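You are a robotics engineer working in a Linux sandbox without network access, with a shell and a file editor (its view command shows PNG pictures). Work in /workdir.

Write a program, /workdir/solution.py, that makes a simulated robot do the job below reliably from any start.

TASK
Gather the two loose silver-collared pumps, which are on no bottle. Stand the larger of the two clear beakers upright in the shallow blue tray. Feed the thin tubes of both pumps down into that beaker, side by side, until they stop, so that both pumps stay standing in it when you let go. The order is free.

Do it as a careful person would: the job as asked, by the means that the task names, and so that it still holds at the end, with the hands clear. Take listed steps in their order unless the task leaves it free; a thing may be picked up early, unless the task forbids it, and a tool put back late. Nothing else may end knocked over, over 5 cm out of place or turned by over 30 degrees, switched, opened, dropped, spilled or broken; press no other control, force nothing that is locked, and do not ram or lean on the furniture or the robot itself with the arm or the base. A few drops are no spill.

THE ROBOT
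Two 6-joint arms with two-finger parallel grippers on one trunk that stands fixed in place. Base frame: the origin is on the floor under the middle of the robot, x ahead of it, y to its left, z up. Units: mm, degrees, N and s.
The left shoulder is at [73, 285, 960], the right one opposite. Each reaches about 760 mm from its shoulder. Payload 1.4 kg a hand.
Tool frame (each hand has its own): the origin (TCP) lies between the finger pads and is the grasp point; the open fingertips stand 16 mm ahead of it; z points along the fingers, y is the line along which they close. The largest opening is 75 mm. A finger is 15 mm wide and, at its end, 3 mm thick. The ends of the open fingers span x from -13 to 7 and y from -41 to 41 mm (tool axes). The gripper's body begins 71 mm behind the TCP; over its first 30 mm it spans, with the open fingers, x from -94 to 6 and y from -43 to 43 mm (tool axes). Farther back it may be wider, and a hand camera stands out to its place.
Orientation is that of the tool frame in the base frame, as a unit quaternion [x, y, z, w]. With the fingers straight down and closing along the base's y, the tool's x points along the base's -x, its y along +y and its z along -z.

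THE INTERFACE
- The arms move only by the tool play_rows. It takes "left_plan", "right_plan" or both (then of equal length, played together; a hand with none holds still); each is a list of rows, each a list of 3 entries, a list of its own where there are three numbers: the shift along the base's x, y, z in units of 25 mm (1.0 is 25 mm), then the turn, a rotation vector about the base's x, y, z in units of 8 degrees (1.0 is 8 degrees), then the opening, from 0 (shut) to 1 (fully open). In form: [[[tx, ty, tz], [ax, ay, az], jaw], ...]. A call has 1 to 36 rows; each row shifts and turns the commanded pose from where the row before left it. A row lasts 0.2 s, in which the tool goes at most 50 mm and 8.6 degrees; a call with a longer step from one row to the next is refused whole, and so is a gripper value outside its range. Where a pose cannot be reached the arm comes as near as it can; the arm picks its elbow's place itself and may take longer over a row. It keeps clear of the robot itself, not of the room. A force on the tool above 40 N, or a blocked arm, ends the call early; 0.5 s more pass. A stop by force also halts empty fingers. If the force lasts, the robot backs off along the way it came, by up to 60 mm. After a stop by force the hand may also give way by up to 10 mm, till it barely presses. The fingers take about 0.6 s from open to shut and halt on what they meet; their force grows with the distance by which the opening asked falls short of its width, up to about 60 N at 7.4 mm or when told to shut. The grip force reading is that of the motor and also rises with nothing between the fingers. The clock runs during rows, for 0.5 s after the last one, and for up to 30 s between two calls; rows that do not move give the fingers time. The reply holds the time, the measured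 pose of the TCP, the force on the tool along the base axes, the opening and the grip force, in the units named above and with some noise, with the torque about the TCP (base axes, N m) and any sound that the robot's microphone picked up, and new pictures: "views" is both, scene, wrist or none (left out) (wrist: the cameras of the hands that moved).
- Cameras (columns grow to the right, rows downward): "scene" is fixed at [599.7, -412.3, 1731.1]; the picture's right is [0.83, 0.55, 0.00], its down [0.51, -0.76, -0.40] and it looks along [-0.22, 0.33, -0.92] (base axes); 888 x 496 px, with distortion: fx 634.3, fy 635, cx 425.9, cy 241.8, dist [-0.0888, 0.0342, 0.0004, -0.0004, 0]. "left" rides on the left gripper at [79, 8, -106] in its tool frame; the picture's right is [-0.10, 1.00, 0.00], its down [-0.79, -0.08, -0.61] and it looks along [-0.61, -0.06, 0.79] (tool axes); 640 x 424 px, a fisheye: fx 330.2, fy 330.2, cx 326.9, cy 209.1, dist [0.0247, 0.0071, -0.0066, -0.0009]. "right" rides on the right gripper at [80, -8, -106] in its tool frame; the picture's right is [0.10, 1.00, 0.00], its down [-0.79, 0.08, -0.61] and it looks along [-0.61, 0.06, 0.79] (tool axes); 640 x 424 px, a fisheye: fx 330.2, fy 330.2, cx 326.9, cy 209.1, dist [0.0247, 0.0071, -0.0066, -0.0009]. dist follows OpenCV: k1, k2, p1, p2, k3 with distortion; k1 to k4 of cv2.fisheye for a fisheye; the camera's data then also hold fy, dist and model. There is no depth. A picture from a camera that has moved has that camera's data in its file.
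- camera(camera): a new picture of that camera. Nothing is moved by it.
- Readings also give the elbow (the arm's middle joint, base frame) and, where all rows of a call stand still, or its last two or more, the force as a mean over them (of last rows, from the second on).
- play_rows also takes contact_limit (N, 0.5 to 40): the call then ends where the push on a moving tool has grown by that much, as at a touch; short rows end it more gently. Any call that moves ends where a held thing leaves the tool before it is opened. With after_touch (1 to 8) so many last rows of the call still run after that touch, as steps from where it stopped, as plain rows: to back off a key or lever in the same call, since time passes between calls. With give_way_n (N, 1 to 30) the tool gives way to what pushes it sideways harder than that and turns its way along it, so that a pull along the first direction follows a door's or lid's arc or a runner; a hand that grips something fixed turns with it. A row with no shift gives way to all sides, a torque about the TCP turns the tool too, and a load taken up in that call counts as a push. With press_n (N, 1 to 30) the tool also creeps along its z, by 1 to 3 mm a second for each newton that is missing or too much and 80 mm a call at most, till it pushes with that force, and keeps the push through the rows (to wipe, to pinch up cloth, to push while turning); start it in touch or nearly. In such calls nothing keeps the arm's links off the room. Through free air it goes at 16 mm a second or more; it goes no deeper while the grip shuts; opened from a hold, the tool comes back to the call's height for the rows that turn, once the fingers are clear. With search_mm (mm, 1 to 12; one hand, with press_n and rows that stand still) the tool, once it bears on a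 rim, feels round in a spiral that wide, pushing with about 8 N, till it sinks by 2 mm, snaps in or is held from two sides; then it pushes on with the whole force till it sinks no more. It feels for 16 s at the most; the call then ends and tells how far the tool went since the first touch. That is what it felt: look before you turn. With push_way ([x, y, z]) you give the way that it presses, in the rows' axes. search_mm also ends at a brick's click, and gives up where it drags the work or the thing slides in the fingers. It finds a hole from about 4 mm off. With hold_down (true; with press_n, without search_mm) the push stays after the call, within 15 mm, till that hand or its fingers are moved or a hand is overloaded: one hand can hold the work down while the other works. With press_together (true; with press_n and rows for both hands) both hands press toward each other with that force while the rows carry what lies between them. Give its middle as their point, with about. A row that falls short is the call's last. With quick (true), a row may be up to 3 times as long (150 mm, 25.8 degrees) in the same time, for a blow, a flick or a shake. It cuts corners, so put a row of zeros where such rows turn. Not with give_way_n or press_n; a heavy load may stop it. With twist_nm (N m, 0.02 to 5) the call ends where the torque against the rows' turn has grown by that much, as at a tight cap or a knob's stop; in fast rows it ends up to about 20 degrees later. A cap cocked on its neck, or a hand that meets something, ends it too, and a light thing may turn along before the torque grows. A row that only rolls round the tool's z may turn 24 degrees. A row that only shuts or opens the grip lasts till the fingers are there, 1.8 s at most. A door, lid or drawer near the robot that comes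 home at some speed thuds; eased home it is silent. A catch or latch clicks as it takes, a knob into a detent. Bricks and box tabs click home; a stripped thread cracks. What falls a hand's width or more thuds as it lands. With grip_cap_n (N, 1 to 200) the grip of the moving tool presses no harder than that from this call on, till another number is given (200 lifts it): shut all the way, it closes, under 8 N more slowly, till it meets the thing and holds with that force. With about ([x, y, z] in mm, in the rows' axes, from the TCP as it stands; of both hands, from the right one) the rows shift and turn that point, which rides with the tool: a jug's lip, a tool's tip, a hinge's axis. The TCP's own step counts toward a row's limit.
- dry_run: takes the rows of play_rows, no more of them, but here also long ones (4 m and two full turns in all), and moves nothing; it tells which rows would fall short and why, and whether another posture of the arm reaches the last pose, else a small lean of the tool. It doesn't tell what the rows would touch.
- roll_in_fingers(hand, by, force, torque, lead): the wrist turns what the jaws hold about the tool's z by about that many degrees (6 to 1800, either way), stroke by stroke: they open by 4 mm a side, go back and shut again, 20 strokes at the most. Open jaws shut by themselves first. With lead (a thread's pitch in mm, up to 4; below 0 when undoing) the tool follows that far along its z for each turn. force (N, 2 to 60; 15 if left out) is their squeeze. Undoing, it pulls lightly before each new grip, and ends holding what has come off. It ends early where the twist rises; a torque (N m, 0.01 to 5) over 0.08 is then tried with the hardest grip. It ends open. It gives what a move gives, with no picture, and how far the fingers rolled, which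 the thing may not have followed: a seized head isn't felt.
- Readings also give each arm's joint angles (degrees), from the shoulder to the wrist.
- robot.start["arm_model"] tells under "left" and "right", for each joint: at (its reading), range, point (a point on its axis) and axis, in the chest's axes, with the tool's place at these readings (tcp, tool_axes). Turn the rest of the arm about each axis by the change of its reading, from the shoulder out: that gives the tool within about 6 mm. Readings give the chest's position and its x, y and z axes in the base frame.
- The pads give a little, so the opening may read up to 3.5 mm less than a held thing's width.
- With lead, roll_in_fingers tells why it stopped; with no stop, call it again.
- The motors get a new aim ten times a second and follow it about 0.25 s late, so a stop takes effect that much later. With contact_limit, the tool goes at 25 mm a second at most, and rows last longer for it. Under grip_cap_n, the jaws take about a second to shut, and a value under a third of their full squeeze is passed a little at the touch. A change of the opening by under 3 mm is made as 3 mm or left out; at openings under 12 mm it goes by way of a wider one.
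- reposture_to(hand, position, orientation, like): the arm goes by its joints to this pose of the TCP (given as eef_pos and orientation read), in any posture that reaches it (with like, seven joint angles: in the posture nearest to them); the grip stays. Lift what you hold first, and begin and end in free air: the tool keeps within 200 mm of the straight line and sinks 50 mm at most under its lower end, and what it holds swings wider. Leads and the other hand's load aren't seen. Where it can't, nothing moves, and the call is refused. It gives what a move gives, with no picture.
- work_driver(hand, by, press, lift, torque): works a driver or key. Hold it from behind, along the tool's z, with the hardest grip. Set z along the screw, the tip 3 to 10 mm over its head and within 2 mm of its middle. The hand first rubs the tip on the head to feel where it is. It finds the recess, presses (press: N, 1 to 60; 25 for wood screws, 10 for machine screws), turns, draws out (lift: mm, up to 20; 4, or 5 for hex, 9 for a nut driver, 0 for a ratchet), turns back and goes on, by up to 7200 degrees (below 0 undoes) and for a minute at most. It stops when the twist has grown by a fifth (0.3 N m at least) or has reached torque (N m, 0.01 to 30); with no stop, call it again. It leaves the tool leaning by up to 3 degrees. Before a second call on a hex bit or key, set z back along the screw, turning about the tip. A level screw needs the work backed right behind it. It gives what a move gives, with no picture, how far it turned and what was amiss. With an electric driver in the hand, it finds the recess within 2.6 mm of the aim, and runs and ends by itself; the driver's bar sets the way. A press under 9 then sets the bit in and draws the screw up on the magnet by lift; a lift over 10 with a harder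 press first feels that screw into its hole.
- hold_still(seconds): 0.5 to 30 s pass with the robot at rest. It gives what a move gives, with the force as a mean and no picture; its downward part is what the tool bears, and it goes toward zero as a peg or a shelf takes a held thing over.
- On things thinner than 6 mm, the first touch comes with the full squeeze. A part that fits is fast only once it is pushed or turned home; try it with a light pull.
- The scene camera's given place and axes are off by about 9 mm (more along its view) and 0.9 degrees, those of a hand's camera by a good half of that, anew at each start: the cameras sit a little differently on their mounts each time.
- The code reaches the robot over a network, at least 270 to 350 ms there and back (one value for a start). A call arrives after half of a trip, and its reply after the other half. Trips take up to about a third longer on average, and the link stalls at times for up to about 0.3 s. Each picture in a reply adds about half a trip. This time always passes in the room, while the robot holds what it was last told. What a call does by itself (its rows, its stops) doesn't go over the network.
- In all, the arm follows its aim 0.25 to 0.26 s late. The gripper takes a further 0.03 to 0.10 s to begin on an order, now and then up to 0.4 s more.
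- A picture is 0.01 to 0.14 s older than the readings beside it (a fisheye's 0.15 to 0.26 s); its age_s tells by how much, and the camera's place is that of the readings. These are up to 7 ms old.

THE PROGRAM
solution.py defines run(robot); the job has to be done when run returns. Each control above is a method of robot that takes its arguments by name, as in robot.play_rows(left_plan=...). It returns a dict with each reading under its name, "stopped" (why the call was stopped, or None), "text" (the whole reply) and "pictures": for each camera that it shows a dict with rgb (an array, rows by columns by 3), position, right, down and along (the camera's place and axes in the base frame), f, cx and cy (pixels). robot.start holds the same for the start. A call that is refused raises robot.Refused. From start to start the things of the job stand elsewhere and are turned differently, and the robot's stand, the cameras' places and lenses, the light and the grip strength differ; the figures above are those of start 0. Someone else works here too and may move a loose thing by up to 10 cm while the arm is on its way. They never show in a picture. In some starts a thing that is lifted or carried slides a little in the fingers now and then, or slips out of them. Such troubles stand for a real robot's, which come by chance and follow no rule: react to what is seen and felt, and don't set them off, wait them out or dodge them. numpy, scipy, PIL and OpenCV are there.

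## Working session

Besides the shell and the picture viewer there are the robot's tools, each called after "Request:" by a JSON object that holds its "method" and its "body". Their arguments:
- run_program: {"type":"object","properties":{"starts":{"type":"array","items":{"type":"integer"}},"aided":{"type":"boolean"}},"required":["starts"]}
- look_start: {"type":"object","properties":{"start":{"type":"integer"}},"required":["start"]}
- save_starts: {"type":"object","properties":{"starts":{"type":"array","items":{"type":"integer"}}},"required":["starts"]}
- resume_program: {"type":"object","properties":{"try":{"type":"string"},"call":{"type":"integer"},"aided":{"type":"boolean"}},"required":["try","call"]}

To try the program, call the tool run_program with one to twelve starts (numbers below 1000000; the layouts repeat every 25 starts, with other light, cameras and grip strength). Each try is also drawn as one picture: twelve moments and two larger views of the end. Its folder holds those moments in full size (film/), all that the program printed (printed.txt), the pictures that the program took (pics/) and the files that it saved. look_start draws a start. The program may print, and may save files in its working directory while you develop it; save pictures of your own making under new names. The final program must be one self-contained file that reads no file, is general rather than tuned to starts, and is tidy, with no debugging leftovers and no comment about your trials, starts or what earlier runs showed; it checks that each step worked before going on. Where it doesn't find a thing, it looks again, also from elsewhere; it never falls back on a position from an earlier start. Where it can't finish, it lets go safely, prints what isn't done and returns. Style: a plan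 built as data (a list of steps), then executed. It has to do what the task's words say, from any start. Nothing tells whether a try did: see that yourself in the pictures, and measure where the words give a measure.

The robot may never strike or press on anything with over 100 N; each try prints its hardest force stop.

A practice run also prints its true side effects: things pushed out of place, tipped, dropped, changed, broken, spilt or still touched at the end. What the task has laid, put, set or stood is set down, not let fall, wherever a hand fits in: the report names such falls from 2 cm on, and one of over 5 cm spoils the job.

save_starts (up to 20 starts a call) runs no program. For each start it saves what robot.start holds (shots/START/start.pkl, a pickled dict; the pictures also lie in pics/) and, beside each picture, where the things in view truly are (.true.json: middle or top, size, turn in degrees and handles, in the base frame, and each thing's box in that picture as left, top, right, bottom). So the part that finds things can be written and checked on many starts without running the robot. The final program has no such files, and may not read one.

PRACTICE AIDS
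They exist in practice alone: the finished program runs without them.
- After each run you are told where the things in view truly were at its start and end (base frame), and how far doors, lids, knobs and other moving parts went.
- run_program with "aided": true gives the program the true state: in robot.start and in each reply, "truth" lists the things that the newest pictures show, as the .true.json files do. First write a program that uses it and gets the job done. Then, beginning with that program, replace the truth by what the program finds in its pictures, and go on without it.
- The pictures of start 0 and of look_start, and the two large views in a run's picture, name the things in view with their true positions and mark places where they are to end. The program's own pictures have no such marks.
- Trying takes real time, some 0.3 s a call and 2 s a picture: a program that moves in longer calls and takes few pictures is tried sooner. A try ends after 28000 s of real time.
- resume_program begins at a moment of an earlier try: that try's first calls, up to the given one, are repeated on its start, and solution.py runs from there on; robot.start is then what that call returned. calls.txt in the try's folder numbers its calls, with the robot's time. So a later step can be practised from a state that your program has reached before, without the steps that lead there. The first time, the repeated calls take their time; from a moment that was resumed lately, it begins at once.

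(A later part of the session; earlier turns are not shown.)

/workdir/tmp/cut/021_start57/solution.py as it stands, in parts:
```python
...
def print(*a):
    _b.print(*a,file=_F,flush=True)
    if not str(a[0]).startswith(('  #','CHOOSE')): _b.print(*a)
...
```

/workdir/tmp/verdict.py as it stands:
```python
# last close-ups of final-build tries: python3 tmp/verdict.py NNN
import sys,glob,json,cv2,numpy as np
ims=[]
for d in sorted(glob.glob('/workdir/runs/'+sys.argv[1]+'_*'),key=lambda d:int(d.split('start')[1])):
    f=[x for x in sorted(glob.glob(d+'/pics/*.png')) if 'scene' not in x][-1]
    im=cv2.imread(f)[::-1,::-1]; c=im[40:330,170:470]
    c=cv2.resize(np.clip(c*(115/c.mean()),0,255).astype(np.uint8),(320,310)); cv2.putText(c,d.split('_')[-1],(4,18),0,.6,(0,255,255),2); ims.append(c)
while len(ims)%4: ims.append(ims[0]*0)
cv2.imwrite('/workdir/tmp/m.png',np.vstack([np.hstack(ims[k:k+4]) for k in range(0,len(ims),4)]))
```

Request:
{"method": "run_program", "body": {"starts": [85,86,87,90,91,93]}}

```text
start 85: the program ran to its end; ended at 465 s after 155 calls; force stops 0; side effects: none; picture: runs/027_start85/film.png
truly, at the start (base frame, mm): large beaker middle [541.0, -254.0, 824.0], turned 50.0 degrees; pump tray top [466.0, -7.0, 784.0], turned -178.0 degrees; spare treatment pump middle [468.0, -150.0, 793.0], turned -90.0 degrees; beaker top [541.0, -254.0, 784.0], turned 50.0 degrees; spare treatment pump middle [403.0, 160.0, 793.0], turned 90.0 degrees; pump tray middle [466.0, -7.0, 791.0], turned -178.0 degrees; first spare pump head middle [395.0, -150.0, 793.0], slid to -0.0 (shut 0.0, open 5.0); second spare pump head middle [475.0, 160.0, 793.0], slid to -0.0 (shut 0.0, open 5.0); round bottle middle [667.0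, 111.0, 799.0], turned 2.0 degrees
truly, at the end (base frame, mm): large beaker middle [471.0, -8.0, 828.0], turned 50.0 degrees; pump tray top [466.0, -7.0, 784.0], turned -178.0 degrees; spare treatment pump middle [472.0, -4.0, 847.0], turned 142.0 degrees; beaker top [471.0, -8.0, 788.0], turned 50.0 degrees; spare treatment pump middle [477.0, -15.0, 844.0], turned -94.0 degrees
truly, parts that move: first spare pump head slides from 0 (shut) to 5 (open) mm: -0 at the start, -0 to -0 on the way, -0 at the end; second spare pump head slides from 0 (shut) to 5 (open) mm: -0 at the start, -0 to -0 on the way, -0 at the end; clear square bottle pump head slides from 0 (shut) to 5 (open) mm: -0 at the start, -0 to -0 on the way, -0 at the end; clear lotion sample bottle pump head slides from 0 (shut) to 5 (open) mm: -0 at the start, -0 to -0 on the way, -0 at the end; clear round bottle pump head slides from 0 (shut) to 5 (open) mm: -0 at the start, -0 to -0 on the way, -0 at the end
The job is done.

start 86: the program ran to its end; ended at 463 s after 154 calls; force stops 0; side effects: none; picture: runs/027_start86/film.png
truly, at the start (base frame, mm): large beaker middle [530.0, -205.0, 824.0], turned 93.0 degrees; pump tray top [446.0, 55.0, 784.0], turned -7.0 degrees; spare treatment pump middle [468.0, -100.0, 793.0], turned -90.0 degrees; beaker top [530.0, -205.0, 784.0], turned 93.0 degrees; spare treatment pump middle [403.0, 210.0, 793.0], turned 90.0 degrees; pump tray middle [446.0, 55.0, 791.0], turned -7.0 degrees; first spare pump head middle [395.0, -100.0, 793.0], slid to -0.0 (shut 0.0, open 5.0); second spare pump head middle [475.0, 210.0, 793.0], slid to -0.0 (shut 0.0, open 5.0)
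truly, at the end (base frame, mm): large beaker middle [450.0, 59.0, 828.0], turned 88.0 degrees; pump tray top [446.0, 55.0, 784.0], turned -7.0 degrees; spare treatment pump middle [445.0, 62.0, 846.0], turned 94.0 degrees; beaker top [450.0, 59.0, 788.0], turned 88.0 degrees; spare treatment pump middle [453.0, 57.0, 846.0], turned -59.0 degrees; first spare pump head middle [459.0, 95.0, 909.0], slid to -0.0 (shut 0.0, open 5.0); overcap middle [653.0, 485.0, 914.0], turned -78.0 degrees; clear square bottle pump head middle [653.0, 485.0, 916.0], slid to -0.0 (shut 0.0, open 5.0)
truly, parts that move: first spare pump head slides from 0 (shut) to 5 (open) mm: -0 at the start, -0 to -0 on the way, -0 at the end; second spare pump head slides from 0 (shut) to 5 (open) mm: -0 at the start, -0 to -0 on the way, -0 at the end; clear lotion sample bottle pump head slides from 0 (shut) to 5 (open) mm: -0 at the start, -0 to -0 on the way, -0 at the end; clear round bottle pump head slides from 0 (shut) to 5 (open) mm: -0 at the start, -0 to -0 on the way, -0 at the end; clear square bottle pump head slides from 0 (shut) to 5 (open) mm: -0 at the start, -0 to -0 on the way, -0 at the end
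The job is done.

start 87: the program ran to its end; ended at 457 s after 153 calls; force stops 0; side effects: none; picture: runs/027_start87/film.png
truly, at the start (base frame, mm): large beaker middle [439.0, -222.0, 824.0], turned 176.0 degrees; pump tray top [433.0, -1.0, 784.0], turned -1.0 degrees; spare treatment pump middle [418.0, -150.0, 793.0], turned -90.0 degrees; beaker top [439.0, -222.0, 784.0], turned 176.0 degrees; spare treatment pump middle [353.0, 160.0, 793.0], turned 90.0 degrees; first spare pump head middle [345.0, -150.0, 793.0], slid to -0.0 (shut 0.0, open 5.0); pump tray middle [433.0, -1.0, 791.0], turned -1.0 degrees; second spare pump head middle [425.0, 160.0, 793.0], slid to -0.0 (shut 0.0, open 5.0); round bottle middle [617.0, 111.0, 799.0], turned 2.0 degrees; drip tray middle [675.0, -395.0, 791.0], turned -90.0 degrees; round bottle middle [658.0, -34.0, 799.0], turned 103.0 degrees; round bottle middle [655.0, 111.0, 799.0], turned 2.0 degrees; overcap middle [727.0, -447.0, 927.0], turned -90.0 degrees; clear lotion sample bottle pump head middle [727.0, -447.0, 929.0], slid to -0.0 (shut 0.0, open 5.0); treatment pump middle [727.0, -447.0, 857.0], turned -90.0 degrees
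truly, at the end (base frame, mm): large beaker middle [435.0, 4.0, 828.0], turned 171.0 degrees; pump tray top [433.0, -1.0, 784.0], turned -1.0 degrees; spare treatment pump middle [435.0, 9.0, 847.0], turned 104.0 degrees; beaker top [435.0, 4.0, 788.0], turned 171.0 degrees; spare treatment pump middle [440.0, 4.0, 846.0], turned -61.0 degrees; overcap middle [603.0, 435.0, 914.0], turned -78.0 degrees; clear square bottle pump head middle [603.0, 435.0, 916.0], slid to -0.0 (shut 0.0, open 5.0); short treatment pump middle [603.0, 435.0, 848.0], turned -78.0 degrees; first spare pump head middle [442.0, 44.0, 909.0], slid to -0.0 (shut 0.0, open 5.0); square bottle middle [603.0, 435.0, 838.0], turned -78.0 degrees; second spare pump head middle [451.0, -31.0, 909.0], slid to -0.0 (shut 0.0, open 5.0)
truly, parts that move: first spare pump head slides from 0 (shut) to 5 (open) mm: -0 at the start, -0 to -0 on the way, -0 at the end; second spare pump head slides from 0 (shut) to 5 (open) mm: -0 at the start, -0 to -0 on the way, -0 at the end; clear lotion sample bottle pump head slides from 0 (shut) to 5 (open) mm: -0 at the start, -0 to -0 on the way, -0 at the end; clear square bottle pump head slides from 0 (shut) to 5 (open) mm: -0 at the start, -0 to -0 on the way, -0 at the end; clear round bottle pump head slides from 0 (shut) to 5 (open) mm: -0 at the start, -0 to -0 on the way, -0 at the end
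The job is done.

start 90: the program ran to its end; ended at 466 s after 150 calls; force stops 0; side effects: none; picture: runs/027_start90/film.png
truly, at the start (base frame, mm): large beaker middle [473.0, -195.0, 824.0], turned 72.0 degrees; pump tray top [419.0, 48.0, 784.0], turned 10.0 degrees; spare treatment pump middle [418.0, -100.0, 793.0], turned -90.0 degrees; beaker top [473.0, -195.0, 784.0], turned 72.0 degrees; spare treatment pump middle [353.0, 210.0, 793.0], turned 90.0 degrees; first spare pump head middle [345.0, -100.0, 793.0], slid to -0.0 (shut 0.0, open 5.0); pump tray middle [419.0, 48.0, 791.0], turned 10.0 degrees; second spare pump head middle [425.0, 210.0, 793.0], slid to -0.0 (shut 0.0, open 5.0); round bottle middle [617.0, 161.0, 799.0], turned 2.0 degrees; drip tray middle [675.0, -345.0, 791.0], turned -90.0 degrees; round bottle middle [658.0, 16.0, 799.0], turned 103.0 degrees; round bottle middle [655.0, 161.0, 799.0], turned 2.0 degrees; overcap middle [727.0, -397.0, 927.0], turned -90.0 degrees; clear lotion sample bottle pump head middle [727.0, -397.0, 929.0], slid to -0.0 (shut 0.0, open 5.0)
truly, at the end (base frame, mm): large beaker middle [425.0, 42.0, 828.0], turned 75.0 degrees; pump tray top [419.0, 48.0, 784.0], turned 10.0 degrees; spare treatment pump middle [426.0, 51.0, 845.0], turned 91.0 degrees; beaker top [425.0, 42.0, 788.0], turned 75.0 degrees; spare treatment pump middle [432.0, 36.0, 846.0], turned -73.0 degrees; overcap middle [603.0, 485.0, 914.0], turned -78.0 degrees; clear square bottle pump head middle [603.0, 485.0, 916.0], slid to -0.0 (shut 0.0, open 5.0); short treatment pump middle [603.0, 485.0, 848.0], turned -78.0 degrees; first spare pump head middle [439.0, 91.0, 903.0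], slid to -0.0 (shut 0.0, open 5.0); square bottle middle [603.0, 485.0, 838.0], turned -78.0 degrees; second spare pump head middle [441.0, -5.0, 905.0], slid to -0.0 (shut 0.0, open 5.0)
truly, parts that move: first spare pump head slides from 0 (shut) to 5 (open) mm: -0 at the start, -0 to -0 on the way, -0 at the end; second spare pump head slides from 0 (shut) to 5 (open) mm: -0 at the start, -0 to -0 on the way, -0 at the end; clear lotion sample bottle pump head slides from 0 (shut) to 5 (open) mm: -0 at the start, -0 to -0 on the way, -0 at the end; clear square bottle pump head slides from 0 (shut) to 5 (open) mm: -0 at the start, -0 to -0 on the way, -0 at the end; clear round bottle pump head slides from 0 (shut) to 5 (open) mm: -0 at the start, -0 to -0 on the way, -0 at the end
The job is done.

start 91: the program ran to its end; ended at 462 s after 147 calls; force stops 0; side effects: none; picture: runs/027_start91/film.png
truly, at the start (base frame, mm): large beaker middle [485.0, -281.0, 824.0], turned 130.0 degrees; pump tray top [480.0, -40.0, 784.0], turned 0.0 degrees; spare treatment pump middle [468.0, -200.0, 793.0], turned -90.0 degrees; beaker top [485.0, -281.0, 784.0], turned 130.0 degrees; spare treatment pump middle [403.0, 110.0, 793.0], turned 90.0 degrees; pump tray middle [480.0, -40.0, 791.0], turned 0.0 degrees; second spare pump head middle [475.0, 110.0, 793.0], slid to -0.0 (shut 0.0, open 5.0); first spare pump head middle [395.0, -200.0, 793.0], slid to -0.0 (shut 0.0, open 5.0); round bottle middle [667.0, 61.0, 799.0], turned 2.0 degrees
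truly, at the end (base frame, mm): large beaker middle [482.0, -42.0, 828.0], turned 127.0 degrees; pump tray top [480.0, -40.0, 784.0], turned 0.0 degrees; spare treatment pump middle [487.0, -36.0, 845.0], turned 90.0 degrees; beaker top [482.0, -42.0, 788.0], turned 127.0 degrees; spare treatment pump middle [483.0, -51.0, 845.0], turned -64.0 degrees; second spare pump head middle [489.0, -92.0, 903.0], slid to -0.0 (shut 0.0, open 5.0)
truly, parts that move: second spare pump head slides from 0 (shut) to 5 (open) mm: -0 at the start, -0 to -0 on the way, -0 at the end; first spare pump head slides from 0 (shut) to 5 (open) mm: -0 at the start, -0 to -0 on the way, -0 at the end; clear square bottle pump head slides from 0 (shut) to 5 (open) mm: -0 at the start, -0 to -0 on the way, -0 at the end; clear lotion sample bottle pump head slides from 0 (shut) to 5 (open) mm: -0 at the start, -0 to -0 on the way, -0 at the end; clear round bottle pump head slides from 0 (shut) to 5 (open) mm: -0 at the start, -0 to -0 on the way, -0 at the end
The job is done.

start 93: the program ran to its end; ended at 483 s after 153 calls; force stops 0; side effects: none; picture: runs/027_start93/film.png
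truly, at the start (base frame, mm): large beaker middle [527.0, -231.0, 824.0], turned 179.0 degrees; pump tray top [480.0, 10.0, 784.0], turned 0.0 degrees; spare treatment pump middle [468.0, -150.0, 793.0], turned -90.0 degrees; beaker top [527.0, -231.0, 784.0], turned 179.0 degrees; spare treatment pump middle [403.0, 160.0, 793.0], turned 90.0 degrees; first spare pump head middle [395.0, -150.0, 793.0], slid to -0.0 (shut 0.0, open 5.0); pump tray middle [480.0, 10.0, 791.0], turned 0.0 degrees; second spare pump head middle [475.0, 160.0, 793.0], slid to -0.0 (shut 0.0, open 5.0); round bottle middle [667.0, 111.0, 799.0], turned 2.0 degrees
truly, at the end (base frame, mm): large beaker middle [483.0, 13.0, 828.0], turned 177.0 degrees; pump tray top [480.0, 10.0, 784.0], turned 0.0 degrees; spare treatment pump middle [484.0, 15.0, 846.0], turned 73.0 degrees; beaker top [483.0, 13.0, 788.0], turned 177.0 degrees; spare treatment pump middle [490.0, 9.0, 846.0], turned -63.0 degrees; overcap middle [653.0, 435.0, 914.0], turned -78.0 degrees; clear square bottle pump head middle [653.0, 435.0, 916.0], slid to -0.0 (shut 0.0, open 5.0); short treatment pump middle [653.0, 435.0, 848.0], turned -78.0 degrees
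truly, parts that move: first spare pump head slides from 0 (shut) to 5 (open) mm: -0 at the start, -0 to -0 on the way, -0 at the end; second spare pump head slides from 0 (shut) to 5 (open) mm: -0 at the start, -0 to -0 on the way, -0 at the end; clear square bottle pump head slides from 0 (shut) to 5 (open) mm: -0 at the start, -0 to -0 on the way, -0 at the end; clear lotion sample bottle pump head slides from 0 (shut) to 5 (open) mm: -0 at the start, -0 to -0 on the way, -0 at the end; clear round bottle pump head slides from 0 (shut) to 5 (open) mm: -0 at the start, -0 to -0 on the way, -0 at the end
The job is done.
```

```bash
cd /workdir; sed -i 's/im\[40:330,170:470\]/im[150:424,185:455]/; s/(320,310)/(256,256)/; s/%4/%5/; s/k:k+4/k:k+5/; s/len(ims),4)/len(ims),5)/' tmp/verdict.py; python3 tmp/verdict.py '02[67]'; md5sum solution.py tmp/final_v1.py runs/027_start93/solution.py; cat runs/02[567]_*/printed.txt | sort | uniq -c
```

```text
b6c5b53c65f8c72196096c0fbb873f29  solution.py
b6c5b53c65f8c72196096c0fbb873f29  tmp/final_v1.py
b6c5b53c65f8c72196096c0fbb873f29  runs/027_start93/solution.py
      6 Setback: the beaker is not where it was
     25 The job is done.
```

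View /workdir/tmp/m.png

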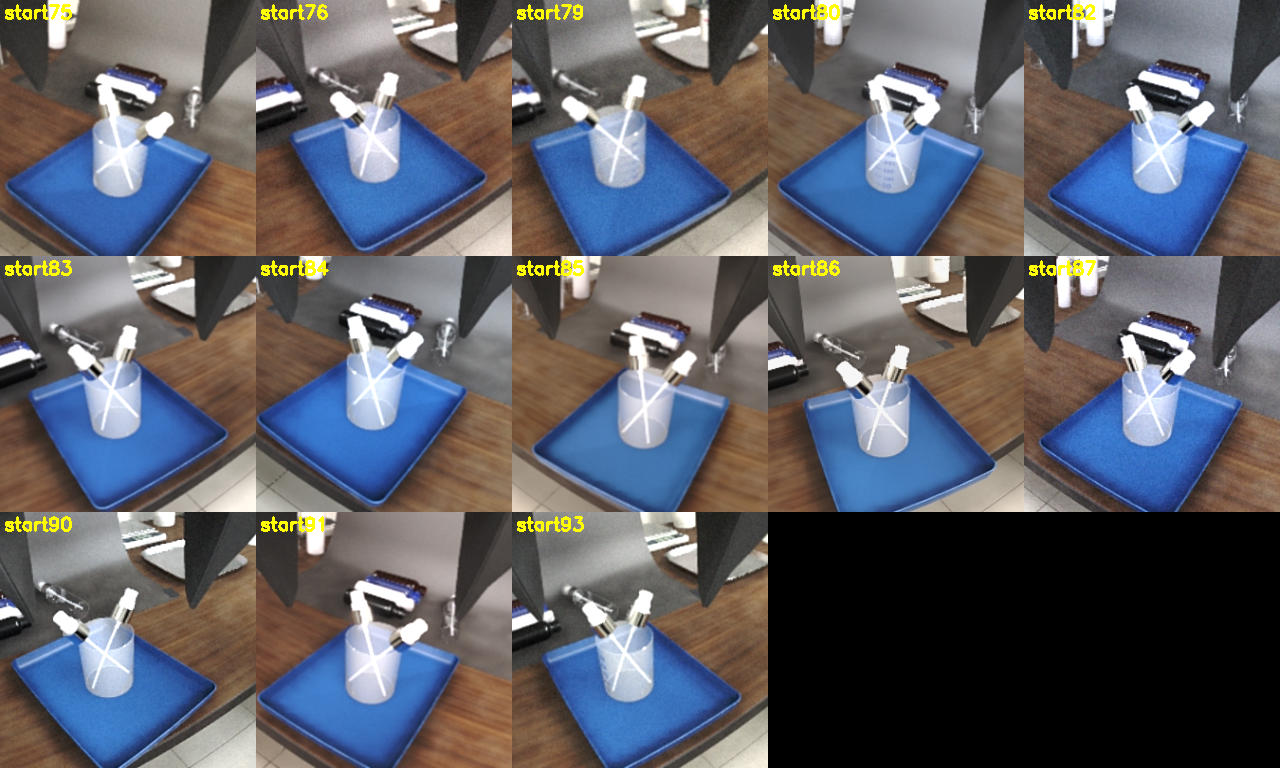

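```bash
cd /workdir && md5sum solution.py tmp/final_v1.py && wc -l solution.py && python3 -c "import ast;ast.parse(open('solution.py').read());print('parses')" && grep -nE "open\(|pickle|truth|imread|imwrite|np\.load|np\.save" solution.py; grep -nE "^(import|from) " solution.py
```

```text
b6c5b53c65f8c72196096c0fbb873f29  solution.py
b6c5b53c65f8c72196096c0fbb873f29  tmp/final_v1.py
1328 solution.py
parses
6:import copy
7:from collections import namedtuple
8:from functools import partial
10:import cv2
11:import numpy as np
12:from scipy.optimize import least_squares
13:from scipy.spatial.transform import Rotation
```

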